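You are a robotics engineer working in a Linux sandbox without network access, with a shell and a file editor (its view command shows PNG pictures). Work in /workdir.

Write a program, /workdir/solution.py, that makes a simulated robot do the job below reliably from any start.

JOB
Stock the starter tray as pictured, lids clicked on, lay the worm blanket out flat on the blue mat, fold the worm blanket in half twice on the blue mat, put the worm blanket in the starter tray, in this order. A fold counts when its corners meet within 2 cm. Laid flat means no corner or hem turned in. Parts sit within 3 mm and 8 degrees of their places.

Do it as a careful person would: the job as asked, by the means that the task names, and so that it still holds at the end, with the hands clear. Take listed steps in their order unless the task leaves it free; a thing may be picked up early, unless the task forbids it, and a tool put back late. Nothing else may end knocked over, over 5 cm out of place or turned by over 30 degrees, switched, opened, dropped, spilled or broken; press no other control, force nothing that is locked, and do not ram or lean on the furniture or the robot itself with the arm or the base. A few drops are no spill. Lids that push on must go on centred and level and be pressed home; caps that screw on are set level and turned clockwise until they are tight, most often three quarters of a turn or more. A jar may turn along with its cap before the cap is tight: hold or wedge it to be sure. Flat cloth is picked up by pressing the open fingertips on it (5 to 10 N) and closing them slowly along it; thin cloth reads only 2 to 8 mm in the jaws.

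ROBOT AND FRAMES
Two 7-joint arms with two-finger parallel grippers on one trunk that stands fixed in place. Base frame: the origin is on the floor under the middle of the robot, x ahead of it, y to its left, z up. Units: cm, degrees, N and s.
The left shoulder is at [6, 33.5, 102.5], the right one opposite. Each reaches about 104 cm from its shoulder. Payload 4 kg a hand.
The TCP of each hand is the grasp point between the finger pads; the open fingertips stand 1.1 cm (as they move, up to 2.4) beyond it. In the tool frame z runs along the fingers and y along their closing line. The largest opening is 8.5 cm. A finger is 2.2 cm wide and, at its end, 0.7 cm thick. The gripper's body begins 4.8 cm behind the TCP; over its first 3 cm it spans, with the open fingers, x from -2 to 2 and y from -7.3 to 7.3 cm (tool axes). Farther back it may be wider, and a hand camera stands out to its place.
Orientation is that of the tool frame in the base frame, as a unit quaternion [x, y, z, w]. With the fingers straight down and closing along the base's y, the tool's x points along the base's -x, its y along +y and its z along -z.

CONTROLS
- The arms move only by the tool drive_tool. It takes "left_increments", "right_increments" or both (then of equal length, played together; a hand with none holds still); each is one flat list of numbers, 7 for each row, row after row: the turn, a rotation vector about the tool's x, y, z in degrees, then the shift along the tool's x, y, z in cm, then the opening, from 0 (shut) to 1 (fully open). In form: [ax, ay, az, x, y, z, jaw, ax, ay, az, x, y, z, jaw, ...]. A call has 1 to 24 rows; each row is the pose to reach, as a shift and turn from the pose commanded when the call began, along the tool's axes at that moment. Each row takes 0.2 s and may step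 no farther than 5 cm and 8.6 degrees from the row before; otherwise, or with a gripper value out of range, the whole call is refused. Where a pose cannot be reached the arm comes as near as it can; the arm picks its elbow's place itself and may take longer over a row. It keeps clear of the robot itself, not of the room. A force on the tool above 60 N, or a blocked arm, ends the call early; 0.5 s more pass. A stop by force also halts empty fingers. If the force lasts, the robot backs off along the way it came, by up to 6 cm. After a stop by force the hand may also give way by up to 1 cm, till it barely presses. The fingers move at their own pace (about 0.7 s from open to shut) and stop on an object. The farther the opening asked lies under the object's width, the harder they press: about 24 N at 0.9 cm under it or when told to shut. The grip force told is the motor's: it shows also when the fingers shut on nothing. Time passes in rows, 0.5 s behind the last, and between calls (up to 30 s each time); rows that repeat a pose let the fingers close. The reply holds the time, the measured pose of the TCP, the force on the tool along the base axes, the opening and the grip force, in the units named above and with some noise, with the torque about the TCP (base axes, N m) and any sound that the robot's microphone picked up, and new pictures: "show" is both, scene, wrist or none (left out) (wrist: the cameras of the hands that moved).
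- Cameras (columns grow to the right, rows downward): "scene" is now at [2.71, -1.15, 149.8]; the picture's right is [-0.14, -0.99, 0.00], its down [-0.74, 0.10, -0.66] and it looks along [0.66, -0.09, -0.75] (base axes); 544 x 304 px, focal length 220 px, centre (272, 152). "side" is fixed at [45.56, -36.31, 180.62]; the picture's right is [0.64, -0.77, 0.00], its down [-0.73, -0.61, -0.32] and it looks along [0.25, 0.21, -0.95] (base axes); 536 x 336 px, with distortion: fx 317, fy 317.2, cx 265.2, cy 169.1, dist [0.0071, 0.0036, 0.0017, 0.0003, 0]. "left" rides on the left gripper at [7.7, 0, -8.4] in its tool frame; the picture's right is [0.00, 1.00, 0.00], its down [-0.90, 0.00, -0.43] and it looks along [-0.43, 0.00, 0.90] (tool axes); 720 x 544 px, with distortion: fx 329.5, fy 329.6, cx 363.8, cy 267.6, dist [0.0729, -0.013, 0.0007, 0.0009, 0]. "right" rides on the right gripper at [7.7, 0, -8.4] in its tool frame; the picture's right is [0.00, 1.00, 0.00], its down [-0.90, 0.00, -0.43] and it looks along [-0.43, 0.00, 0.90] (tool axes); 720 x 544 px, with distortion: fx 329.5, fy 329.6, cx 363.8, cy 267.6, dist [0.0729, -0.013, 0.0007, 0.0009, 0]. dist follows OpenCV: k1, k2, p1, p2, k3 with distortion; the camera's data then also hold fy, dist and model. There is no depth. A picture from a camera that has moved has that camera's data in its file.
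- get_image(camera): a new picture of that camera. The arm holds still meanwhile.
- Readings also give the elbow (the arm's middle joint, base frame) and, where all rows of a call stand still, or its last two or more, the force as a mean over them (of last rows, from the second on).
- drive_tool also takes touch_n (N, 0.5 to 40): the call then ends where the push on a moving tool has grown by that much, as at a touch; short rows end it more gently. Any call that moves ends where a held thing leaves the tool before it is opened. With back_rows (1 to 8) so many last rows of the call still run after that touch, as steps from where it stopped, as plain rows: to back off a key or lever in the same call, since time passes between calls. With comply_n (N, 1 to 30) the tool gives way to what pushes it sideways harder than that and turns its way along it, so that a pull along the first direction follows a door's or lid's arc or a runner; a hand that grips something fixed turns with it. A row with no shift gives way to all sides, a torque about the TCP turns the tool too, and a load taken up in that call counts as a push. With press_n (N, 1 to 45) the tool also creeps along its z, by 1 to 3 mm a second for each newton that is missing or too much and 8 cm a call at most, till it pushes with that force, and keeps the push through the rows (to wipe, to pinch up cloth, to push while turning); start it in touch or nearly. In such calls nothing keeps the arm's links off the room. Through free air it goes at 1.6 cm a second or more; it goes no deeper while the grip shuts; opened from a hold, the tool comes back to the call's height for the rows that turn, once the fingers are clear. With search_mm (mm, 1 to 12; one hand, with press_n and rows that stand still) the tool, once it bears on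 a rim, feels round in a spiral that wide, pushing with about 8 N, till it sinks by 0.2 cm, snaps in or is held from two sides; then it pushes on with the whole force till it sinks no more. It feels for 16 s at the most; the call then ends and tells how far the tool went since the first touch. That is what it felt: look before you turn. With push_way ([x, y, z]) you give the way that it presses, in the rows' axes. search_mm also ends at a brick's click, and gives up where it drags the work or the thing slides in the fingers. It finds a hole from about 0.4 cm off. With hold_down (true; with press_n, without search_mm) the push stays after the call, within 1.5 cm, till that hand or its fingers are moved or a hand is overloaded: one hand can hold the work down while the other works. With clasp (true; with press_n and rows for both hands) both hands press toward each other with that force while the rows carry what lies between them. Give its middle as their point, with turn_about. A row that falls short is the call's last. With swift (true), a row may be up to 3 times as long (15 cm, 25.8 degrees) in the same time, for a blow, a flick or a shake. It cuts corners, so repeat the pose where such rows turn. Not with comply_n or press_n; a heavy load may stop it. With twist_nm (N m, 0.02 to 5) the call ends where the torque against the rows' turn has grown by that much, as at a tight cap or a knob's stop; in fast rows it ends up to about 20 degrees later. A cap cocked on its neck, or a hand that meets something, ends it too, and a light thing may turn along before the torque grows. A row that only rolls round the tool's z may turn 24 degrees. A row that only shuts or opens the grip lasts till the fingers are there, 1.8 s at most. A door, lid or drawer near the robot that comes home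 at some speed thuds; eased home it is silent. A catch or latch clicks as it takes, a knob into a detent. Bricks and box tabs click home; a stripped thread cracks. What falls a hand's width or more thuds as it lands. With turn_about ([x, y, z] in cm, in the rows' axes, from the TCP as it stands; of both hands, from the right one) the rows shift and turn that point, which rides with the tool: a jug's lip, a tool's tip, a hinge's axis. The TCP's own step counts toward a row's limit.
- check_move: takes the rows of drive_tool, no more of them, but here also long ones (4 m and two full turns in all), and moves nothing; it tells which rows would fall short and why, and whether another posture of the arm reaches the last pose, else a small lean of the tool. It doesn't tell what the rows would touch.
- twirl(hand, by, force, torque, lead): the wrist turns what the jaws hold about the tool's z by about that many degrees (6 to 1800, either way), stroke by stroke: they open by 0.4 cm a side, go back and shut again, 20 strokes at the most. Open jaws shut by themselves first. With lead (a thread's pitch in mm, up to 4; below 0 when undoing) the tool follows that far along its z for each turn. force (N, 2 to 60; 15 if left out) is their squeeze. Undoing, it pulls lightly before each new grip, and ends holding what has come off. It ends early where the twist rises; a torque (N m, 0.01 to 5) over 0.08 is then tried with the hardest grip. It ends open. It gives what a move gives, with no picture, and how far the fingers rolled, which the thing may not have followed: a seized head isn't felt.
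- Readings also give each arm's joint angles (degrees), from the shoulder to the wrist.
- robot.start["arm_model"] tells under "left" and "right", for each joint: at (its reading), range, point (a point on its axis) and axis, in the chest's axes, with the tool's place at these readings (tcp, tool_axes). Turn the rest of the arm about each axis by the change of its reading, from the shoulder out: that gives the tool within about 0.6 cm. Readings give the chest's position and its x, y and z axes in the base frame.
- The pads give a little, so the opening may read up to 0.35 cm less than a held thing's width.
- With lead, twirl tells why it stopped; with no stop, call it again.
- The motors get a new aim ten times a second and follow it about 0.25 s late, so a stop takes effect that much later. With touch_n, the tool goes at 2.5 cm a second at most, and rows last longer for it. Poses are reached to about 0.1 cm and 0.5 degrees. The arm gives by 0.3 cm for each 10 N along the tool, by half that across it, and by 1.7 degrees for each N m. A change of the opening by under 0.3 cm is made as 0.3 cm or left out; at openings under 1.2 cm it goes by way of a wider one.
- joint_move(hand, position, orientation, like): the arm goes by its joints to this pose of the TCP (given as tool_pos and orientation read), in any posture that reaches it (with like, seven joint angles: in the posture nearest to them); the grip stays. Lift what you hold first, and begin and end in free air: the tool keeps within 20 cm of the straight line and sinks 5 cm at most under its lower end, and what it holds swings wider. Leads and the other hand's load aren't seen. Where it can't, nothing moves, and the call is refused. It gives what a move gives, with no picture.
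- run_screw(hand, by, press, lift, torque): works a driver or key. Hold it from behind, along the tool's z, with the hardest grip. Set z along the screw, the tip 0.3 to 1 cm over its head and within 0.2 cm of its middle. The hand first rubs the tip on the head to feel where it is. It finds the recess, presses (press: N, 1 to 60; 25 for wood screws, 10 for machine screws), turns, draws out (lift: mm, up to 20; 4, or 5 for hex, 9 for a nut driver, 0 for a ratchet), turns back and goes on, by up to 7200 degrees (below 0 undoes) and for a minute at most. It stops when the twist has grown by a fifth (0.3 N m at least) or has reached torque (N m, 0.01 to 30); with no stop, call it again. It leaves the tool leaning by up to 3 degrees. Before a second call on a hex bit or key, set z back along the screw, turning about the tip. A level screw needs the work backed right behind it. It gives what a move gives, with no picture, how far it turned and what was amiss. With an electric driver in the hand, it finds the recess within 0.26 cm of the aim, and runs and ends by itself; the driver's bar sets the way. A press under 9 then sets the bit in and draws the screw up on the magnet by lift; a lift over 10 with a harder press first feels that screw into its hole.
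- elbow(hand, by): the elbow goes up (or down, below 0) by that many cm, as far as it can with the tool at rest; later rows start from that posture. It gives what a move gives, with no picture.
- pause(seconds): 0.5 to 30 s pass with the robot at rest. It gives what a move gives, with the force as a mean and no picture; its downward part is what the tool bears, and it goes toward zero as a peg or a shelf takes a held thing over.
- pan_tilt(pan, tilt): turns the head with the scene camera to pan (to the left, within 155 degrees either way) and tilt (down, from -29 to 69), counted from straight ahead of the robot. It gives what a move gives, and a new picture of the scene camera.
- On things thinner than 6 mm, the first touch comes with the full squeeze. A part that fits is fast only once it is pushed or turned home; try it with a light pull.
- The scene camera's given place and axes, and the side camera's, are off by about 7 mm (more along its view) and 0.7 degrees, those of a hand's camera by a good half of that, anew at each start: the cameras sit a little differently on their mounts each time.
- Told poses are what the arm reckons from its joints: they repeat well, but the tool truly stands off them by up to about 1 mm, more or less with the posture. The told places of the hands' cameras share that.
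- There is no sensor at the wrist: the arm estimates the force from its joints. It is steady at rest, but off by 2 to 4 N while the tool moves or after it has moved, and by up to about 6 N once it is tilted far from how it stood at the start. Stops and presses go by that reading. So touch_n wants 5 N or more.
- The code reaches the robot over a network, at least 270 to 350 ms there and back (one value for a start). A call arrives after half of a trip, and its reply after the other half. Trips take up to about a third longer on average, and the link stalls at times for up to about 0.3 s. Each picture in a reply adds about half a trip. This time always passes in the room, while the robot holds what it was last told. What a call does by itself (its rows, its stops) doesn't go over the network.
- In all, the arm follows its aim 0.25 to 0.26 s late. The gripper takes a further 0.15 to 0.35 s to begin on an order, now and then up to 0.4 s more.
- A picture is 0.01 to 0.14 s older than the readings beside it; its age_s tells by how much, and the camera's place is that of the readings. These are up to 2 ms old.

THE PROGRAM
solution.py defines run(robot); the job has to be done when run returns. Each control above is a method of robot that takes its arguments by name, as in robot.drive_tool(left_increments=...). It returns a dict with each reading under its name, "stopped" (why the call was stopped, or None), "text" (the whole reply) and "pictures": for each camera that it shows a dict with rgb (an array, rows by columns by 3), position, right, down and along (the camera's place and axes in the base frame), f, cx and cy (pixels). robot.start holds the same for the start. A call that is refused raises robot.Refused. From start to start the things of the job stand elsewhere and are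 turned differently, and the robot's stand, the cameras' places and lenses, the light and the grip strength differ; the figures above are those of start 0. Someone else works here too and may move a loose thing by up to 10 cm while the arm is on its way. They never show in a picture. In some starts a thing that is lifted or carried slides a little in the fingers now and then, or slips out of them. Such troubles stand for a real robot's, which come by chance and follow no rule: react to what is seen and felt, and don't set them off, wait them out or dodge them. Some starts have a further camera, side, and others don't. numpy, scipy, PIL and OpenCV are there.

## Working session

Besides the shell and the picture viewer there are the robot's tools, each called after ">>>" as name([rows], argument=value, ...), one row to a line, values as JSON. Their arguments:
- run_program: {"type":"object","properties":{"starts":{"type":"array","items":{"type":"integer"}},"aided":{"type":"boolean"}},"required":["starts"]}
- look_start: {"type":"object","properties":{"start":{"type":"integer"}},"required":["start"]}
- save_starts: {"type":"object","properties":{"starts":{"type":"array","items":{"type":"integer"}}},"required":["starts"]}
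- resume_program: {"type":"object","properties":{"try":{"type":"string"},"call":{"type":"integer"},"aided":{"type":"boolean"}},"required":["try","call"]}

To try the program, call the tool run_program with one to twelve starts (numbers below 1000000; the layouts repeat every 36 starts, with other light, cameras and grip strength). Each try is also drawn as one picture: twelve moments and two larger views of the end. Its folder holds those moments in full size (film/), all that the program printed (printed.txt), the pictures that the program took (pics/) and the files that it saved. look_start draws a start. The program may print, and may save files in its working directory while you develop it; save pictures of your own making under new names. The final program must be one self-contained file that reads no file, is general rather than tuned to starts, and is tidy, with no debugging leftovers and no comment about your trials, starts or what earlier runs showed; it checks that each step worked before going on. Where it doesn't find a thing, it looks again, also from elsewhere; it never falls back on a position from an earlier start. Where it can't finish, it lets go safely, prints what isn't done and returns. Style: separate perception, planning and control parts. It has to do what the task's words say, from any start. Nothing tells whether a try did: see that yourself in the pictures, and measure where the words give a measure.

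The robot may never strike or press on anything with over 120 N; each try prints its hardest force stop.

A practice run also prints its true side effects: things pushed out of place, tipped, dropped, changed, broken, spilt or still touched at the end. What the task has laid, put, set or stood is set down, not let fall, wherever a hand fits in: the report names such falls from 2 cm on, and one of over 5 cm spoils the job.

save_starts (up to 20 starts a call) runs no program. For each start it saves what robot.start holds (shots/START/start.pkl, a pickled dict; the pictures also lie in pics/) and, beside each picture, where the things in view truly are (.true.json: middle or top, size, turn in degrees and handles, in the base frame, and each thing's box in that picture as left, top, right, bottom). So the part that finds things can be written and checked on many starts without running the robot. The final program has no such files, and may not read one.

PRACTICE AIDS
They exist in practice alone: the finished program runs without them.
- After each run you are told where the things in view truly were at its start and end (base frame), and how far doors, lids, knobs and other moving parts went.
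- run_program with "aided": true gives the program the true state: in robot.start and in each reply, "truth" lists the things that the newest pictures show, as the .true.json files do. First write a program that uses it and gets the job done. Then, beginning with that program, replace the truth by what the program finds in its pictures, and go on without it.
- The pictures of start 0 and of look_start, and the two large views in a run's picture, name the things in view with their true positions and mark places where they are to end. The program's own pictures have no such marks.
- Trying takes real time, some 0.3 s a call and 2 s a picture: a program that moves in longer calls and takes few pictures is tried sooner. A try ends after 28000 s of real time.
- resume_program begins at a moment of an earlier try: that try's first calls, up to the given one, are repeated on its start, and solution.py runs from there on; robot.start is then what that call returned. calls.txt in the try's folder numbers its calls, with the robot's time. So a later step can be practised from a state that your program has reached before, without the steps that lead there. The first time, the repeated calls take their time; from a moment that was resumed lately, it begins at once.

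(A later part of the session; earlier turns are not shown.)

```bash
cd /workdir; cat src/45_plan_cloth.py src/50_control.py
```

```text
# ======================================================================== planning: the blanket

TOE = np.array([-1.1, 0, TIP])      # the edge of the leaning fingertips that touches first, in tool axes
LEAN = 20                           # of the fingers, wherever the reach allows it
FLAT_AHEAD = -2.2                   # of the flat blanket's middle from the mat's
PRESS = 9                           # of the fingertips on the blanket
CAUGHT = 0.08                       # jaws that read more than this hold something
FIRM = (0.18, np.inf)               # what they read with a whole ridge of the blanket in them


def toe_axes(hand, toe, yaw, pitch, roll=0, level=True):
    """The tool axes nearest to yaw, pitch and roll that keep the toe in easy reach, and how far off they are.

    Roll points the fingers away from the robot. A level hand turns rather than rolls, so that both
    fingertips meet the mat; any other rolls rather than turns, so that what it holds is not twisted.
    """
    outward = wrap(radial(hand, toe) - yaw)
    give, tips = grid(np.arange(70), np.arange(66 - pitch)).reshape(-1, 2).T
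    turns, rolls = max(abs(outward) - 100, 0) + give * level, give * (not level)
    angles = np.stack([yaw + np.sign(outward) * turns, np.sign(outward) * (roll + rolls), -pitch - tips], axis=-1)
    axes = Rotation.from_euler("ZXY", angles, degrees=True).as_matrix() * [1, -1, -1]
    beyond = dist(toe - axes @ (TOE + WRIST_BACK * UP), SHOULDER[hand]) - EASY_REACH
    strain = np.sqrt(turns ** 2 + rolls ** 2 + 1.5 * tips ** 2) + 50 * np.maximum(beyond, 0)
    return axes[strain.argmin()], strain.min()


def toe_pose(hand, toe, yaw, pitch=LEAN, jaw=None, roll=0, level=True):
    """A hand that leans the other way is raised, so that the fingertips' front edge is at the toe's height."""
    axes = toe_axes(hand, toe, yaw, pitch, roll, level)[0]
    return toe - axes @ [TOE[0], 0, tip_length(jaw or 0)] + max(2 * TOE[0] * axes[2, 0], 0) * UP, axes, jaw


@dataclass
class Pinch:
    """The open fingertips are pressed on the blanket and closed, so that it rises between them."""
    hand: str
    kind: str               # what lies at place: "tip", "edge", "corner" or "middle" of the blanket
    place: np.ndarray
    inward: np.ndarray
    depth: float            # of the toe, from place along inward
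    yaw: float
    pitch: float
    opening: float
    shift: float = -0.15    # of the hand along inward while the fingers close
    roll: float = 0.0
    aside: float = 0.0      # of the toe, to the left of inward
    force: float = PRESS
    catch: tuple = (CAUGHT, np.inf)     # the thinnest and the thickest that will do

    @property
    def toe(self):
        return self.place + self.depth * self.inward + self.aside * square(self.inward)

    def pose(self, z):
        return toe_pose(self.hand, xyz(self.toe, z), self.yaw, self.pitch, self.opening, self.roll)


@dataclass
class Site:
    """Where the fingers may go down."""
    mat: Mat
    obstacles: list
    misses: list            # places where a pinch has failed

    def cost(self, pinch):
        """How awkward a pinch is; infinite where it would come near other things."""
        ahead, left = self.mat.local(pinch.toe)
        if abs(ahead + 1.2) > self.mat.half[0] or left > self.mat.half[1] + 0.5:
            return np.inf
        if clearance(*pinch.pose(self.mat.z), self.obstacles) < 0.2:
            return np.inf
        strain = toe_axes(pinch.hand, xyz(pinch.toe, self.mat.z), pinch.yaw, pinch.pitch)[1]
        return (strain / 25) ** 2 + 8 * sum(dist(pinch.place, place) < 2.5 for place in self.misses)

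    def best(self, options):
        """Of (pinch, cost of its own) options the best pinch, or None, and its whole cost."""
        costs = [self.cost(pinch) + cost for pinch, cost in options]
        return (options[np.argmin(costs)][0], min(costs)) if np.isfinite(costs).any() else (None, np.inf)


def corner_pinches(hand, corner, clean=False):
    """The two ways to take a corner: facing into it, and out of it.

    At a clean corner the fingers stand beside the edges and push them up. Elsewhere they stand on the
    blanket, which takes only the top layer.
    """
    yaw, where = heading(corner.inward), (hand, "tip", corner.place, corner.inward)
    if clean:
        return [Pinch(*where, -0.2, yaw, -15, 4.4), Pinch(*where, 1.9, yaw + 180, LEAN, 4.4)]
    return [Pinch(*where, 2.8, yaw, LEAN, 4.6), Pinch(*where, 3.2, yaw + 180, LEAN, 4.6)]


def middle_pinches(hand, outline, site, cost):
    """Options for taking the top layer alone, with the cost of each place. Each miss brings another force."""
    misses = len(site.misses)
    force, catch = (4.5, 2.5, 6.5)[misses % 3], (CAUGHT, 0.32 + 0.15 * max(misses - 3, 0))
    return [(Pinch(hand, "middle", place, way(yaw), 0, yaw, LEAN, 3.2, force=force, catch=catch), cost(place))
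            for place in outline.inside() for yaw in [radial(hand, place)]]


def plan_first_pinch(outline, site, by_end):
    """An end of a heap is most likely a corner. Layers that cling together part best from inside."""
    ends = [(pinch, 3 * rank + (hand != HANDS[rank])) for rank, end in enumerate(outline.ends())
            for hand in HANDS for pinch in corner_pinches(hand, end)]
    middles = middle_pinches("right", outline, site,
                             lambda place: 2 * abs(outline.depth(place) - 4.5) + (7 if by_end else -30))
    return site.best(ends + middles)[0]


def plan_unfolding_pinch(hand, sheet, site):
    """The folded blanket has a corner of its own on top at the far left."""
    inside = sheet.corners[0].place + 6 * sheet.corners[0].inward
    return site.best(middle_pinches(hand, sheet.outline, site, lambda place: dist(place, inside)
                                    + 5 * max(3.2 - sheet.outline.depth(place), 0)))[0]


def plan_tail_pinch(hand, tail, site):
    return site.best([(pinch, 0) for pinch in corner_pinches(hand, tail)])[0]


def plan_hems(hems, outline, site, last_body):
    """Ways to take these hems, the most promising first, each as (pinches, body).

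    body is 1 if the blanket lies on the robot's side of the hem, else -1. A hem that hung free when
    the blanket was last spread is the cleaner one.
    """
    plans = []
    for a, b, doubt in hems:
        left, right = sorted((a, b), key=lambda corner: -corner.place @ way(80))
        body = int(np.sign(cross2(left.place - right.place, outline.centre - right.place)))
        best = {hand: site.best([(pinch, min(corner.flaw, 8) / 2)
                                 for pinch in corner_pinches(hand, corner, corner.flaw < 5)])
                for hand, corner in zip(HANDS, (left, right))}
        cost = sum(cost for _, cost in best.values()) + doubt + max(LONG - dist(a.place, b.place), 0) / 2
        if abs(wrap(heading(left.place - right.place) - 80)) < 65 and cost < 45:
            plans.append((cost + 7 * (body == last_body), {hand: best[hand][0] for hand in HANDS}, body))
    return [plan[1:] for plan in sorted(plans, key=lambda plan: plan[0])]


@dataclass
class Stroke:
    """The shut fingertips are pressed on the blanket and moved; its top layer goes with them."""
    place: np.ndarray
    shift: np.ndarray


def plan_wipe(sheet, mat, last_pair):
    """The far or the near pair of corners, and strokes that draw it out a little beyond its place on the mat."""
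    ahead = way((mat.angle + sheet.angle) / 2)
    middle = mat.at(FLAT_AHEAD, mat.local(sheet.outline.centre)[1] / 2)
    signs = np.array([(1, 1), (-1, 1), (-1, -1), (1, -1)])
    axes = np.array([ahead, square(ahead)])
    needs = np.array([SHORT / 2 + 0.9, LONG / 2 + 0.8]) - (sheet.places - middle) @ axes.T * signs
    pair = max({(0, 3), (1, 2)} - {last_pair}, key=lambda pair: needs[pair, :].sum())
    shifts = np.clip(needs, (0.6, 0), (5, 7)) * signs @ axes
    return pair, {hand: Stroke(sheet.places[k] + 2.2 * sheet.corners[k].inward, shifts[k])
                  for hand, k in zip(HANDS, pair)}


def plan_unrolling(outline, place, dent, over):
    """A stroke for a dent in the outline: what is turned over is pushed out, what is turned under rolled out."""
    width, inward = min(np.linalg.norm(dent), 5), unit(dent)
    inside = unit(inward + unit(outline.centre - place))
    if over:
        return Stroke(place + (width + 0.9) * inside, -(1.5 * width + 1.3) * inward)
    return Stroke(place + (width + 1.4) * inside, (2 * width + 1.2) * inward)


def plan_dressing(sheet):
    """By how much the corners of the first fold miss each other at the worst, and the stroke that mends it.

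    An upper layer that falls short shows its hem. Either way the sheet is too long from the crease.
    """
    outline, lengths, out = sheet.outline, sheet.lengths(), -sheet.outward[2]
    spread = max(lengths[0] - HALVED[0], 0)
    sides = {0: 3, 1: 1}        # beside each open corner
    insets = {k: outline.setback(sheet.frame[k], -out, -sheet.outward[side]) for k, side in sides.items()}
    options = []
    for k, side in sides.items():
        corner, aside, excess = sheet.frame[k], sheet.outward[side], 2 * (lengths[side] - HALVED[1])
        short = min(outline.setback(corner, -aside, -out), max(excess, 0) + 0.8)
        inset = min(insets[k] if any(insets.values()) or spread < 1.2 or k == 0 else spread, spread + 0.5)
        pull = short * out + inset * aside
        options.append((np.linalg.norm(pull),
                        Stroke(corner - (short + 1.1) * out - (inset + 1.1) * aside, pull + 0.1 * unit(pull))))
        long = excess * (short < 0.3)
        options.append((long - 0.3, Stroke(corner - (lengths[side] - 3) * out - 2.5 * aside, -min(long, 2.5) * out)))
    return max(options, key=lambda option: option[0])


def plan_first_fold(sheet):
    """Pinches at the middles of the long hems. The half that is laid under takes up a little more."""
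    ahead = unit(sheet.far - sheet.near)
    far, near = (place + 0.35 * square(ahead) for place in (sheet.far, sheet.near))
    return {"left": Pinch("left", "edge", far, -ahead, 2.0, heading(ahead), 28, 4.0, catch=FIRM),
            "right": Pinch("right", "edge", near, ahead, 1.3, heading(ahead), 22, 4.0, catch=FIRM)}


def plan_second_fold(sheet):
    """Pinches at the middles of the open hems, on the left, and of the first crease.

    At the hems the fingers lean back, and their front edge comes down on the upper layer.
    """
    across = unit(sheet.left - sheet.right)
    left, right = (place - 0.25 * square(across) for place in (sheet.left, sheet.right))
    return {"left": Pinch("left", "edge", left, -across, 1.3, heading(-across), 24, 4.2, force=12, catch=FIRM) if PLAIN else
            Pinch("left", "edge", left, -across, -0.65, heading(-across), -12, 3.8, catch=FIRM),
            "right": Pinch("right", "edge", right, across, 1.3, heading(across), 28, 3.8, catch=FIRM)}


PLAIN = False


def plan_packet_pinches(sheet):
    """Pinches across the second crease at its two ends; the finger that stands on the packet stays put."""
    across = unit(sheet.frame[1] - sheet.frame[2])
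    return {hand: Pinch(hand, "corner", corner, -square(across), 0.5, heading(-SIDE[hand] * across), 26, 3.6,
                        shift=1.5, roll=roll, aside=-SIDE[hand] * inset, catch=(0.25, np.inf))
            for hand, corner, roll, inset in zip(HANDS, sheet.frame[1:3], (9, 14), (0.9, 1.4))}


def plan_strip(hand, mat, height):
    """Poses that hang the blanket from one hand, and paths that draw its lowest point out under the other."""
    def pose(left, up, yaw, pitch):
        return toe_pose(hand, xyz(mat.at(-9.5, SIDE[hand] * left - 4), mat.z + up), -SIDE[hand] * yaw, pitch)

    watching = xyz(mat.at(-16, -SIDE[hand] * 14 - 4), mat.z + 30), hand_axes(0, 15), FULL_OPEN
    return [pose(-18, height + 19, 50, 40)], {
        hand: [pose(-16, height + 12, 50, 40), pose(3, height + 4, 70, 32), pose(22.5, height, 85, 25)],
        OTHER[hand]: [(None, None, None)] * 2 + [watching]}


@dataclass
class Bar:
    """The two toes with the blanket between them. The angle is that of the way from the right toe to the left."""
    middle: np.ndarray
    angle: float
    span: float

    @classmethod
    def between(cls, toes):
        across = (toes["left"] - toes["right"])[:2]
        return cls((toes["left"] + toes["right"]) / 2, heading(across), np.linalg.norm(across))

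    def toe(self, hand):
        return self.middle + xyz(SIDE[hand] * self.span / 2 * way(self.angle), 0)

    def toward(self, other, share):
        return Bar(self.middle + share * (other.middle - self.middle),
                   self.angle + share * wrap(other.angle - self.angle), self.span + share * (other.span - self.span))


def bar_paths(bars, yaws, pitches):
    """Poses that take both toes from the first bar through the others; the yaws count from the bar's angle."""
    steps = [a.toward(b, share) for a, b in zip(bars, bars[1:])
             for count in [int(max(dist(a.toe(hand), b.toe(hand)) for hand in HANDS) // 12) + 1]
             for share in np.arange(1, count + 1) / count]
    return {hand: [toe_pose(hand, bar.toe(hand), bar.angle + yaws[hand], pitch, level=False) for bar in steps]
            for hand, pitch in zip(HANDS, pitches)}


@dataclass
class Laying:
    """The blanket is lifted till it hangs free, then lowered while the hands draw it out."""
    lifting: list           # bars
    end: Bar                # on the surface, under the last place of the toes
    back: np.ndarray        # the way that the blanket trails
    course: tuple           # (way still to go, height) of the toes
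    step: float
    pitches: tuple = (LEAN, LEAN)

    @property
    def lowering(self):
        return [replace(self.end, middle=self.end.middle + xyz(ahead * self.back, up)) for ahead, up in self.course]


def plan_doubling(mat, held):
    """From the diagonal: lay the blanket down doubled, with the other two corners ahead."""
    return Laying([], Bar(xyz(mat.at(-15, -3.5), mat.z), mat.angle + 90, held.span), way(mat.angle),
                  ((25, 27), (25, 22), (5, 5), (0, 1.5)), 2.4)


def plan_spreading(mat, held, body, pitches):
    """From a long hem: lay the blanket out."""
    def bar(ahead, up):
        return Bar(xyz(mat.at(FLAT_AHEAD + ahead, 0), mat.z + up), mat.angle + 90, held.span)

    run = 30.5 if body > 0 else 29.0
    return Laying([bar(0, SHORT + 2.4)], bar(body * (SHORT / 2 - 0.2), 0), -body * way(mat.angle),
                  ((run, SHORT + 2.4), (run, SHORT - 1.5), (4, 3.5), (0.5, 0.7), (0, 0.6)), 2.4, pitches)


def plan_first_laying(mat, held):
    """From the middle line: lay the two halves down together, the crease on the right."""
    top = Bar(xyz(held.middle, mat.z + 18.8), held.angle, held.span + 0.2)
    return Laying([top], Bar(xyz(mat.at(-2.7, -12), mat.z), mat.angle, top.span), way(mat.angle + 90),
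                  ((21.3, 18.8), (21.3, 17.2), (15.3, 14.1), (3, 2.2), (0, 0.9)), 1.8)


def plan_second_laying(mat, held):
    """From the middle line of the folded blanket: lay it down with the new crease toward the robot."""
    top = Bar(xyz(held.middle, mat.z + 13.9), held.angle, held.span + 0.2)
    end = Bar(xyz(mat.at(-11.5, mat.local(held.middle)[1]), mat.z), mat.angle + 90, top.span)
    return Laying([top], end, way(mat.angle),
                  ((20.4, 13.9), (20.4, 12.3), (17.4, 10.9), (8.4, 8.9), (2.5, 2.2), (0, 0.9)), 1.5, (28, 28))


def plan_packing(rings, held):
    """Carry the packet over the tray's wall and lay it down in the middle of the big bay."""
    middle, along, inward = tray_frame(rings)
    floor = min(ring[2] for ring in rings.values())

    def bar(place, up):
        return Bar(xyz(place, floor + up), heading(inward), held.span + 0.2)

    lifting = [bar(held.middle[:2] + 4 * along, 16), bar(middle + 32 * inward - 4 * along, 16)]
    return Laying(lifting, bar(middle + 16.5 * inward - 5.8 * along, 0), along,
                  ((13.7, 16), (13.7, 12.1), (10.7, 10.7), (6.7, 8.7), (2.5, 2.2), (0, 1.0)), 1.5, (28, 18))

# ======================================================================== control

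MOST_ROWS = 24          # in one call


class Trouble(Exception):
    """A step did not go as planned; it may be tried again."""


def rows_between(starts, goals, step, least_rows, most_turn=7.5):
    """Evenly spaced rows, each with a pose for every hand, from starts up to goals."""
    shifts = {hand: np.subtract(goals[hand][0], starts[hand][0]) for hand in goals}
    spins = {hand: Rotation.from_matrix(starts[hand][1].T @ goals[hand][1]).as_rotvec(degrees=True) for hand in goals}
    count = int(np.ceil(max(least_rows, *(np.linalg.norm(shift) / step for shift in shifts.values()),
                            *(np.linalg.norm(spin) / most_turn for spin in spins.values()))))
    return [{hand: (p + t * shifts[hand], axes @ Rotation.from_rotvec(t * spins[hand], degrees=True).as_matrix(),
                    jaw + t * (goals[hand][2] - jaw)) for hand, (p, axes, jaw) in starts.items()}
            for t in np.arange(1, count + 1) / count]


class Arms:
    """Straight-line moves and pictures. A pose is (TCP, tool axes, opening in cm); None keeps a value."""

    def __init__(self, robot):
        self.robot = robot
        self.state = robot.start
        self.jaw = {hand: min(FULL_OPEN, self.width(hand)) for hand in HANDS}
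        self.mount = {hand: np.zeros(6) for hand in HANDS}
        self.cast = {}
        self.snaps = 0

    def tcp(self, hand):
        return np.array(self.state[hand + "_tool_pos"], float)

    def axes(self, hand):
        return Rotation.from_quat(self.state[hand + "_orientation"]).as_matrix()

    def toe(self, hand):
        return self.tcp(hand) + self.axes(hand) @ TOE

    def yaw(self, hand):
        return heading(self.axes(hand)[:, 1]) + 90

    def width(self, hand):
        return self.state[hand + "_gripper_width"]

    def look(self, hand, close=False):
        """A close look may show nothing white, so it takes the colour cast of the camera's first picture."""
        picture = self.robot.get_image(camera=hand)["pictures"][hand]
        view = View(picture, self.mount[hand], self.cast.get(hand) if close else None)
        self.cast.setdefault(hand, view.cast)
        return view

    def unwind(self, hand):
        """Go to the resting pose by the joints, into the posture that all other moves start from."""
        orientation = Rotation.from_matrix(hand_axes(0, 15)).as_quat()
        self.state = self.robot.joint_move(hand=hand, position=list(REST[hand]), orientation=orientation.tolist(),
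                                           like=REST_JOINTS)

    def rest(self, *hands):
        away = [hand for hand in hands if dist(self.tcp(hand), REST[hand]) > 0.5 or self.jaw[hand] < FULL_OPEN]
        if away:
            self.move({hand: [(REST[hand], hand_axes(0, 15), FULL_OPEN)] for hand in away})

    def go(self, hand, tcp=None, axes=None, jaw=None, **options):
        return self.move({hand: [(tcp, axes, jaw)]}, **options)

    def move(self, paths, step=4.5, least_rows=1, hold=0, **options):
        """Take each hand through its poses, all in step. Returns why a guarded move stopped, or None."""
        rows = [self._poses(paths)]
        for goals in zip(*paths.values()):
            goals = {hand: [old if new is None else new for old, new in zip(rows[-1][hand], goal)]
                     for hand, goal in zip(paths, goals)}
            rows += rows_between(rows[-1], goals, step, least_rows)
        rows = rows[1:] + rows[-1:] * hold
        while rows:
            rows = rows_between(self._poses(paths), rows[0], 4.9, 1, 8.4) + rows[1:]
            stopped = self._drive(rows[:MOST_ROWS], options)
            if stopped:
                return stopped
            rows = rows[MOST_ROWS:]
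        return None

    def can_move(self, paths):
        """Whether the hands would reach all these poses."""
        rows = [dict(zip(paths, poses)) for poses in zip(*paths.values())]
        try:
            return "fall short" not in self.robot.check_move(**self._increments(rows))["text"]
        except self.robot.Refused:
            return False

    def grip(self, hands, jaw, **options):
        return self.move({hand: [(None, None, jaw)] for hand in hands}, **options)

    def shift(self, shifts, jaw=None, **options):
        return self.move({hand: [(self.tcp(hand) + shift, None, jaw)] for hand, shift in shifts.items()}, **options)

    def rise(self, hands, by, **options):
        return self.shift({hand: by * UP for hand in hands}, **options)

    def slide(self, shifts, force, jaw=None, **options):
        """Push straight down with that force, whatever the lean of the hands, while they shift over the surface."""
        down = unit(sum(self.axes(hand).T @ -UP for hand in shifts))
        return self.shift({hand: xyz(shift, 0) for hand, shift in shifts.items()}, jaw,
                          press_n=force, push_way=down.tolist(), **options)

    def press_down(self, hands, force, rows, **options):
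        return self.slide({hand: (0, 0) for hand in hands}, force, least_rows=rows, **options)

    def _poses(self, hands):
        return {hand: (self.tcp(hand), self.axes(hand), self.jaw[hand]) for hand in hands}

    def _increments(self, rows):
        return {hand + "_increments": [
            float(v) for p, axes, jaw in (row[hand] for row in rows)
            for v in (*Rotation.from_matrix(self.axes(hand).T @ axes).as_rotvec(degrees=True),
                      *(self.axes(hand).T @ (p - self.tcp(hand))), np.clip(jaw / FULL_OPEN, 0, 1))]
            for hand in rows[0]}

    def _drive(self, rows, options):
        try:
            self.state = self.robot.drive_tool(**self._increments(rows), **options)
        except self.robot.Refused as refusal:
            raise Trouble(f"a move was refused: {refusal}") from refusal
        self.jaw.update({hand: pose[2] for hand, pose in rows[-1].items()})
        self.snaps += "heard: snap" in self.state["text"]
        stopped = self.state["stopped"]
        if stopped and any(word in stopped for word in ("left the tool", "passed its limit", "blocked")):
            raise Trouble(stopped.split(";")[0])
        return stopped
```

```bash
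cd /workdir; cat src/70_blanket.py src/90_run.py
```

```text
# ======================================================================== the job: the blanket

HOVER = 4.0             # height of the toes for a close look


class ClothHands:
    """Looking at the blanket, taking it and laying it down."""

    MAT_AREA = (45, 100, -25, 45)
    SURVEYS = {"left": (((63, 11, 109), 0, 15), ((56, 11, 116), 0, 25)),
               "right": (((62, 3, 106), 20, 20), ((56, 0, 114), 20, 28))}

    def __init__(self, arms, stocker):
        self.arms = arms
        self.stocker = stocker
        self.mat = None
        self.misses = []

    @property
    def finder(self):
        return BlanketFinder(self.mat, self.stocker.rings)

    @property
    def site(self):
        stocker = self.stocker
        return Site(self.mat, posts(stocker.rings, stocker.table) + stocker.seated_parts(), self.misses)

    def view_from(self, hand, tcp, yaw, pitch):
        self.arms.go(hand, tcp, hand_axes(yaw, pitch), FULL_OPEN)
        return self.arms.look(hand)

    def find_mat(self):
        """Find the mat with the right camera, and by its border the seat of the left one."""
        views = {}
        for hand in reversed(HANDS):
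            self.arms.rest(OTHER[hand])
            views[hand] = [self.view_from(hand, *spot) for spot in self.SURVEYS[hand]]
        for view in views["right"] + views["left"]:
            mat = find_mat(view, self.stocker.table + MAT_THICK, self.MAT_AREA)
            seated = mat and seat_on_mat(mat, views["right"], views["left"])
            if seated:
                self.mat, self.arms.mount["left"] = seated
                return
        raise Trouble("the blue mat was not found")

    def survey(self):
        """The outline on the mat, or None."""
        self.arms.rest("right")
        for spot in self.SURVEYS["left"]:
            outline = self.finder.outline(self.view_from("left", *spot))
            if outline:
                return outline
        return None

    def survey_bay(self):
        """The outline in the tray, or None. The hand stays before the tray, so as not to shade it."""
        self.arms.rest("left")
        middle, along, inward = tray_frame(self.stocker.rings)
        before = xyz(middle + 16 * inward - 16 * along, self.mat.z + 26)
        return self.finder.packet(self.view_from("right", before, 0, 33))

    def approach(self, pinches):
        return {hand: [pinch.pose(self.mat.z + up) for up in (14, HOVER)] for hand, pinch in pinches.items()}

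    def aim(self, pinches):
        """Hover over the places and correct each by a close look."""
        arms = self.arms
        arms.move(self.approach(pinches))
        for hand, pinch in pinches.items():
            if dist(arms.tcp(hand), pinch.pose(self.mat.z + HOVER)[0]) > 2:
                self.missed(pinch, "a place on the blanket is out of reach")
            if pinch.kind != "middle":
                sideways = [np.sign(pinch.aside) * square(pinch.inward)] * (pinch.kind == "corner")
                find = {"tip": self.finder.tip, "edge": self.finder.edge, "corner": self.finder.corner}[pinch.kind]
                place = find(arms.look(hand, close=True), pinch.place, pinch.inward, *sideways)
                if place is None:
                    self.missed(pinch, "the blanket is not where it was seen")
                pinch.place = place

    def missed(self, pinch, why):
        self.misses.append(pinch.place)
        raise Trouble(why)

    def touch_down(self, pinches):
        self.arms.move({hand: [pinch.pose(self.mat.z + up) for up in (2.5, 0.7)] for hand, pinch in pinches.items()},
                       step=1.2, touch_n=10)
        self.arms.press_down(pinches, max(pinch.force for pinch in pinches.values()), 8)

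    def close_on(self, pinches):
        """Close the fingers, which stand on the blanket, and lift it a little."""
        shifts = {hand: pinch.shift * pinch.inward for hand, pinch in pinches.items()}
        force = max(pinch.force for pinch in pinches.values())
        attempt(lambda: self.arms.slide(shifts, force, jaw=0, least_rows=8, hold=3), 2)
        self.arms.rise(pinches, 0.9, hold=3)
        for hand, pinch in pinches.items():
            if not pinch.catch[0] < self.arms.width(hand) < pinch.catch[1]:
                self.unpinch(pinches)
                self.missed(pinch, "the fingers did not catch the blanket as they should")
        self.misses.clear()

    def take(self, pinches):
        self.aim(pinches)
        self.touch_down(pinches)
        self.close_on(pinches)

    def holds(self, hand):
        return self.arms.jaw[hand] < 1 and self.arms.width(hand) > CAUGHT

    def check_held(self, hands):
        if not all(self.holds(hand) for hand in hands):
            raise Trouble("the blanket slipped out of the fingers")

    def let_go(self, hands, away=(0, 0)):
        self.arms.shift({hand: xyz(away, 0.6) for hand in hands}, jaw=3.4, least_rows=5, hold=1)
        self.arms.rise(hands, 11, step=2.5)

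    def unpinch(self, hands):
        """Open the fingers while they press on the blanket, which draws out the ridge between them."""
        self.arms.press_down(hands, PRESS - 1, 7)
        self.arms.press_down(hands, PRESS - 2, 8, jaw=4.6)
        self.arms.rise(hands, 11, step=2.5)

    def stroke(self, strokes):
        arms = self.arms
        arms.rest(*(hand for hand in HANDS if hand not in strokes))
        arms.move({hand: [toe_pose(hand, xyz(stroke.place, self.mat.z + up), radial(hand, stroke.place), 15, 0)
                          for up in (13, 3.2, 1.5)] for hand, stroke in strokes.items()}, hold=1)
        arms.press_down(strokes, PRESS - 1, 8)
        arms.slide({hand: stroke.shift for hand, stroke in strokes.items()}, PRESS - 2, step=0.45, hold=1)
        arms.move({hand: [(arms.tcp(hand) + up * UP, None, None) for up in (1.5, 11)] for hand in strokes}, step=3)

    def nearer_hand(self, place):
        return "left" if self.mat.local(place)[1] > -4 else "right"

    def held_bar(self):
        return Bar.between({hand: self.arms.toe(hand) for hand in HANDS})

    def held_yaws(self):
        return {hand: self.arms.yaw(hand) - self.held_bar().angle for hand in HANDS}

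    def tauten(self, middle, longest, pitches=(LEAN, LEAN)):
        """Lift the blanket to middle and move the hands apart till it is taut between them."""
        held, yaws = self.held_bar(), self.held_yaws()
        slack = Bar(middle, self.mat.angle + 90, min(held.span, longest - 3))
        self.arms.move(bar_paths([held, slack], yaws, pitches), step=3, hold=2)
        apart = {hand: xyz(SIDE[hand] * way(slack.angle), 0) for hand in HANDS}
        if self.arms.shift({hand: (longest - slack.span) / 2 * apart[hand] for hand in HANDS}, step=0.35, touch_n=6):
            self.arms.shift({hand: -0.3 * apart[hand] for hand in HANDS})
        self.check_held(HANDS)

    def lay(self, laying):
        yaws = self.held_yaws()
        lifting = [self.held_bar()] + laying.lifting + laying.lowering[:1]
        self.arms.move(bar_paths(lifting, yaws, laying.pitches), step=1.35 * laying.step, hold=4)
        self.check_held(HANDS)
        self.arms.move(bar_paths(laying.lowering, yaws, laying.pitches), step=laying.step)

    def bring_low(self, hands):
        """Bring what hangs in these hands down over the mat, each hand on its own side."""
        arms, z = self.arms, self.mat.z
        places = {hand: self.mat.at(-8, 10 * SIDE[hand] - 1) for hand in hands}
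        high = max(z + 10, *(arms.toe(hand)[2] for hand in hands))
        arms.move({hand: [toe_pose(hand, xyz(place, up), -SIDE[hand] * 45, 25) for up in (high, z + 2.5)]
                   for hand, place in places.items()}, step=3.5)

    def back_off(self):
        """After trouble: lay down what still hangs in the fingers, and take the hands away."""
        arms = self.arms
        for hand in HANDS:
            if not self.holds(hand) or arms.toe(hand)[2] < self.mat.z + 4:
                arms.grip([hand], max(arms.jaw[hand], 3.8), least_rows=3)
        holding = [hand for hand in HANDS if self.holds(hand)]
        for hand in HANDS:
            if hand not in holding:
                arms.go(hand, xyz(arms.tcp(hand), max(arms.tcp(hand)[2], self.mat.z + 15)), step=3)
                arms.rest(hand)
        if holding:
            self.bring_low(holding)
            self.let_go(holding)
            arms.rest(*holding)


class Folder(ClothHands):
    """Lays the blanket out, folds it and packs it."""

    STEPS = ("laying the blanket out flat", "the first fold", "the second fold", "putting the blanket in the tray")

    def __init__(self, arms, stocker):
        super().__init__(arms, stocker)
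        self.done = 0           # steps that hold so far
        self.openings = 0       # in all
        self.clings = False     # the layers have not come apart of late
        self.doubled = False    # the blanket lies as an opening has left it
        self.spreads = 0        # since the last opening
        self.effort = 0         # smoothing strokes since then
        self.body = 0           # as the blanket was last spread
        self.strokes = 0        # since then
        self.unrollings = 0     # among them
        self.wipes = []         # the present series, as (pair of corners, cover before)
        self.sheet = None       # as last seen

    # ---- laying out

    def show_tail(self, hand):
        """Let the blanket hang from one hand and trail over the mat.

        Returns its lowest point, and about how far that is from the fingers along the cloth.
        """
        arms, free = self.arms, OTHER[hand]
        for height in (28, 14):
            arms.rest(free)
            lifting, drawing = plan_strip(hand, self.mat, height)
            arms.move({hand: [(arms.tcp(hand) + 12 * UP, None, None)] + lifting}, step=4, hold=2)
            self.check_held([hand])
            arms.move(drawing, step=2.5)
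            strip = self.finder.outline(arms.look(free))
            if strip:
                tail = strip.outermost(self.mat.angle + 90 * SIDE[free])
                trail = SIDE[hand] * (arms.toe(hand)[1] - tail.place[1])
                if trail > 14:
                    return tail, height + trail - 7
        raise Trouble("the blanket's lowest point was not found")

    def take_tail(self, hand):
        """Take the lowest point of what hangs from the other hand. Returns how far the two holds are apart."""
        for _ in range(2):
            tail, length = self.show_tail(OTHER[hand])
            pinch = plan_tail_pinch(hand, tail, self.site)
            if pinch is None:
                break
            try:
                self.take({hand: pinch})
                return length
            except Trouble:
                self.let_go([hand])
        raise Trouble("the blanket's lowest point could not be taken")

    def take_diagonal(self, hand):
        """Pass the blanket from hand to hand by its lowest point, till it is taut between opposite corners."""
        for needed in (39.3, 39.3, 38.5, 37):
            if self.take_tail(OTHER[hand]) > needed - 2:
                self.tauten(xyz(self.mat.at(-6, -3), self.mat.z + 22), 40.5)
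                if self.held_bar().span > needed:
                    return
            self.bring_low(HANDS)
            self.let_go([hand])
            hand = OTHER[hand]
        raise Trouble("two opposite corners were not found")

    def open_up(self, pinch):
        """Hang the blanket by its diagonal and lay it down doubled, which shows the other two corners."""
        if pinch is None:
            raise Trouble("the blanket lies where the fingers cannot take it")
        self.arms.rest(OTHER[pinch.hand])
        self.take({pinch.hand: pinch})
        self.openings += 1
        self.clings, self.doubled, self.spreads, self.effort, self.body = True, False, 0, 0, 0
        self.take_diagonal(pinch.hand)
        self.lay(plan_doubling(self.mat, self.held_bar()))
        self.let_go(HANDS)
        self.clings, self.doubled = False, True

    def spread(self, pinches, body):
        """Lift the blanket by a long hem and lay it out."""
        self.spreads += 1
        self.take(pinches)
        self.doubled, self.body, self.strokes, self.unrollings, self.wipes = False, body, 0, 0, []
        pitches = [pinches[hand].pitch for hand in HANDS]
        self.tauten(xyz(self.mat.at(-2, -1), self.mat.z + 18), LONG - 1.5, pitches)
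        self.lay(plan_spreading(self.mat, self.held_bar(), body, pitches))
        self.unpinch(HANDS)

    def smooth(self, sheet, tolerance):
        """Wipe the slack out of the blanket while that helps; then mend what is turned in."""
        cover, true = sheet.outline.cover, sheet.slack(FLAT) < tolerance
        place, dent = sheet.notch(sheet.lines if true else sheet.whole_lines())
        stalled = len(self.wipes) > 1 and cover < min(self.wipes[-1][1] + 0.025, 0.99)
        self.strokes, self.effort = self.strokes + 1, self.effort + 1
        if self.wipes and (true or stalled) and np.linalg.norm(dent) > 0.8 * tolerance:
            over = self.unrollings % 2 == 0 and sheet.outline.shadowed(place)
            self.wipes, self.unrollings = [], self.unrollings + 1
            strokes = {self.nearer_hand(place): plan_unrolling(sheet.outline, place, dent, over)}
        else:
            pair, strokes = plan_wipe(sheet, self.mat, self.wipes[-1][0] if self.wipes else None)
            self.wipes.append((pair, cover))
        self.stroke(strokes)

    def worth_smoothing(self, outline, misfit):
        """Strokes do for all but large faults, though a second spreading from a whole hem is quicker."""
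        if self.strokes:
            return self.strokes < 13 and misfit < 12
        return misfit < (3.5 if self.spreads < 2 and outline.has_whole_hem() else 7.5)

    def on_mat(self, sheet):
        return abs(sheet.angle) < 15 and self.mat.margin(sheet.places).min() > 0

    def choose_hem(self, outline):
        """The best way to take a long hem that the arms can reach, or None."""
        hems = outline.outer_hems() if outline.cover > np.interp(self.spreads, (1, 4, 6), (0.6, 0.8, 0.97)) else []
        if self.doubled and self.spreads < 2 and not hems:
            hems = outline.upper_hems()
        plans = plan_hems(hems, outline, self.site, self.body)[:3]
        return next((plan for plan in plans if self.arms.can_move(self.approach(plan[0]))), None)

    def lay_flat(self):
        """Open the blanket up, spread it and smooth it, each as often as it takes."""
        while self.openings < 12:
            outline = self.survey()
            if outline is None:
                self.open_up(self.pinch_in_tray())
                continue
            sheet, tolerance = Sheet(outline), np.interp(self.effort, (6, 24), (0.75, 1.4))
            self.sheet, misfit = sheet, sheet.misfit(FLAT)
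            if misfit < tolerance and outline.cover > 1 - 0.03 * tolerance and self.on_mat(sheet):
                return
            if self.body and self.worth_smoothing(outline, misfit):
                self.smooth(sheet, tolerance)
                continue
            hem = self.choose_hem(outline) if self.spreads < 8 else None
            if hem:
                self.spread(*hem)
            elif min(sheet.misfit(HALVED), sheet.misfit(QUARTERED)) < 3.5 and not self.doubled:
                self.open_up(plan_unfolding_pinch("left", sheet, self.site))
            else:
                self.open_up(plan_first_pinch(outline, self.site, not self.clings and self.openings % 3 < 2))
        raise Trouble("the blanket would not lie flat")

    def pinch_in_tray(self):
        outline = self.survey_bay()
        if outline is None:
            raise Trouble("the blanket was not found")
        return plan_unfolding_pinch("right", Sheet(outline), self.site)

    # ---- folding and packing

    def expect(self, outline, size, slack):
        """The blanket as the steps so far should have left it; otherwise they have to be done again."""
        if outline is None or Sheet(outline).misfit(size) > slack:
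            self.begin_anew("the blanket does not lie as it should")
        return Sheet(outline)

    def begin_anew(self, why):
        self.done, self.clings = 0, True
        raise Trouble(why)

    def dressed_half(self):
        """Draw the upper layer of the first fold onto the lower one till their corners meet. Returns the sheet."""
        for enough in (2.1, 1.9, 2.1, 2.4, 2.7):
            sheet = self.expect(self.survey(), HALVED, 4)
            gap, stroke = plan_dressing(sheet)
            if gap + sheet.misfit(HALVED) < enough:
                return self.expect(sheet.outline, HALVED, 1.6)
            self.stroke({self.nearer_hand(stroke.place): stroke})
        self.begin_anew("the corners of the first fold would not meet")

    def fold_across(self):
        """Lift the blanket by its middle line, so that the halves hang together, and lay it down."""
        try:
            self.arms.go("left", xyz(self.mat.at(0.5, 4.5), self.mat.z + 28), hand_axes(0, 28))
            self.take(plan_first_fold(self.sheet))
            laying = plan_first_laying(self.mat, self.held_bar())
            self.lay(laying)
        except Trouble as trouble:
            self.strokes, self.wipes = 0, []
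            self.begin_anew(trouble)
        self.let_go(HANDS, -1.2 * laying.back)

    def take_both_hems(self, pinch):
        """Draw the upper hem back, rock the fingertips onto the lower layer and pinch that; it bears the upper."""
        arms, hand = self.arms, pinch.hand
        self.aim({hand: pinch})
        self.touch_down({hand: pinch})
        if pinch.depth < 0:
            self.bare_lower_hem(pinch)
        self.close_on({hand: pinch})
        arms.rise([hand], 1.3, hold=1)
        if self.finder.breadth(arms.look(hand, close=True), pinch.place, pinch.inward) > SHORT - 0.5:
            arms.rise([hand], -1.8)
            self.unpinch([hand])
            raise Trouble("the lower layer was not caught")

    def bare_lower_hem(self, pinch):
        arms, hand = self.arms, pinch.hand
        arms.slide({hand: 1.7 * pinch.inward}, PRESS - 2, step=0.35)
        lower = self.finder.edge(arms.look(hand, close=True), pinch.place + pinch.inward, pinch.inward)
        footing = 1.0 if lower is None else (arms.toe(hand)[:2] - lower) @ pinch.inward
        if footing < 0.6:
            arms.slide({hand: min(0.9 - footing, 1.4) * pinch.inward}, PRESS - 2, step=0.35)
        toe = arms.toe(hand) + 2 * TOE[0] * -arms.axes(hand)[2, 0] * UP
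        arms.move({hand: [toe_pose(hand, toe, pinch.yaw, pitch) for pitch in (0, 12, 24)]}, least_rows=3,
                  press_n=PRESS, push_way=(arms.axes(hand).T @ -UP).tolist())

    def fold_again(self):
        """The same for the folded blanket, the other way across."""
        pinches = plan_second_fold(self.dressed_half())
        self.take_both_hems(pinches["left"])
        self.take({"right": pinches["right"]})
        laying = plan_second_laying(self.mat, self.held_bar())
        self.lay(laying)
        self.let_go(HANDS, -1.2 * laying.back)

    def pack(self):
        self.arms.rest("left")
        self.stocker.follow_tray()
        self.take(plan_packet_pinches(self.expect(self.survey(), QUARTERED, 1.65)))
        laying = plan_packing(self.stocker.rings, self.held_bar())
        self.lay(laying)
        self.let_go(HANDS, -0.8 * laying.back)
        self.expect(self.survey_bay(), QUARTERED, 2.0)

    def work(self):
        def remaining_steps():
            for step in (self.lay_flat, self.fold_across, self.fold_again, self.pack)[self.done:]:
                step()
                self.done += 1

        attempt(self.find_mat, 2)
        attempt(remaining_steps, 24, lambda: attempt(self.back_off, 3))

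# ======================================================================== the whole job


def run(robot):
    arms = Arms(robot)
    stocker = Stocker(arms)
    folder = Folder(arms, stocker)
    try:
        for hand in HANDS:
            arms.unwind(hand)
        stocker.stock()
        folder.work()
        arms.rest(*HANDS)
    except Trouble:
        missing = [f"the {colour} {shape.name}" for colour in KIT for shape in KIT[colour][stocker.filled[colour]:]]
        print("not done:", ", ".join(missing + list(Folder.STEPS[folder.done:])))
    else:
        print("done")
```

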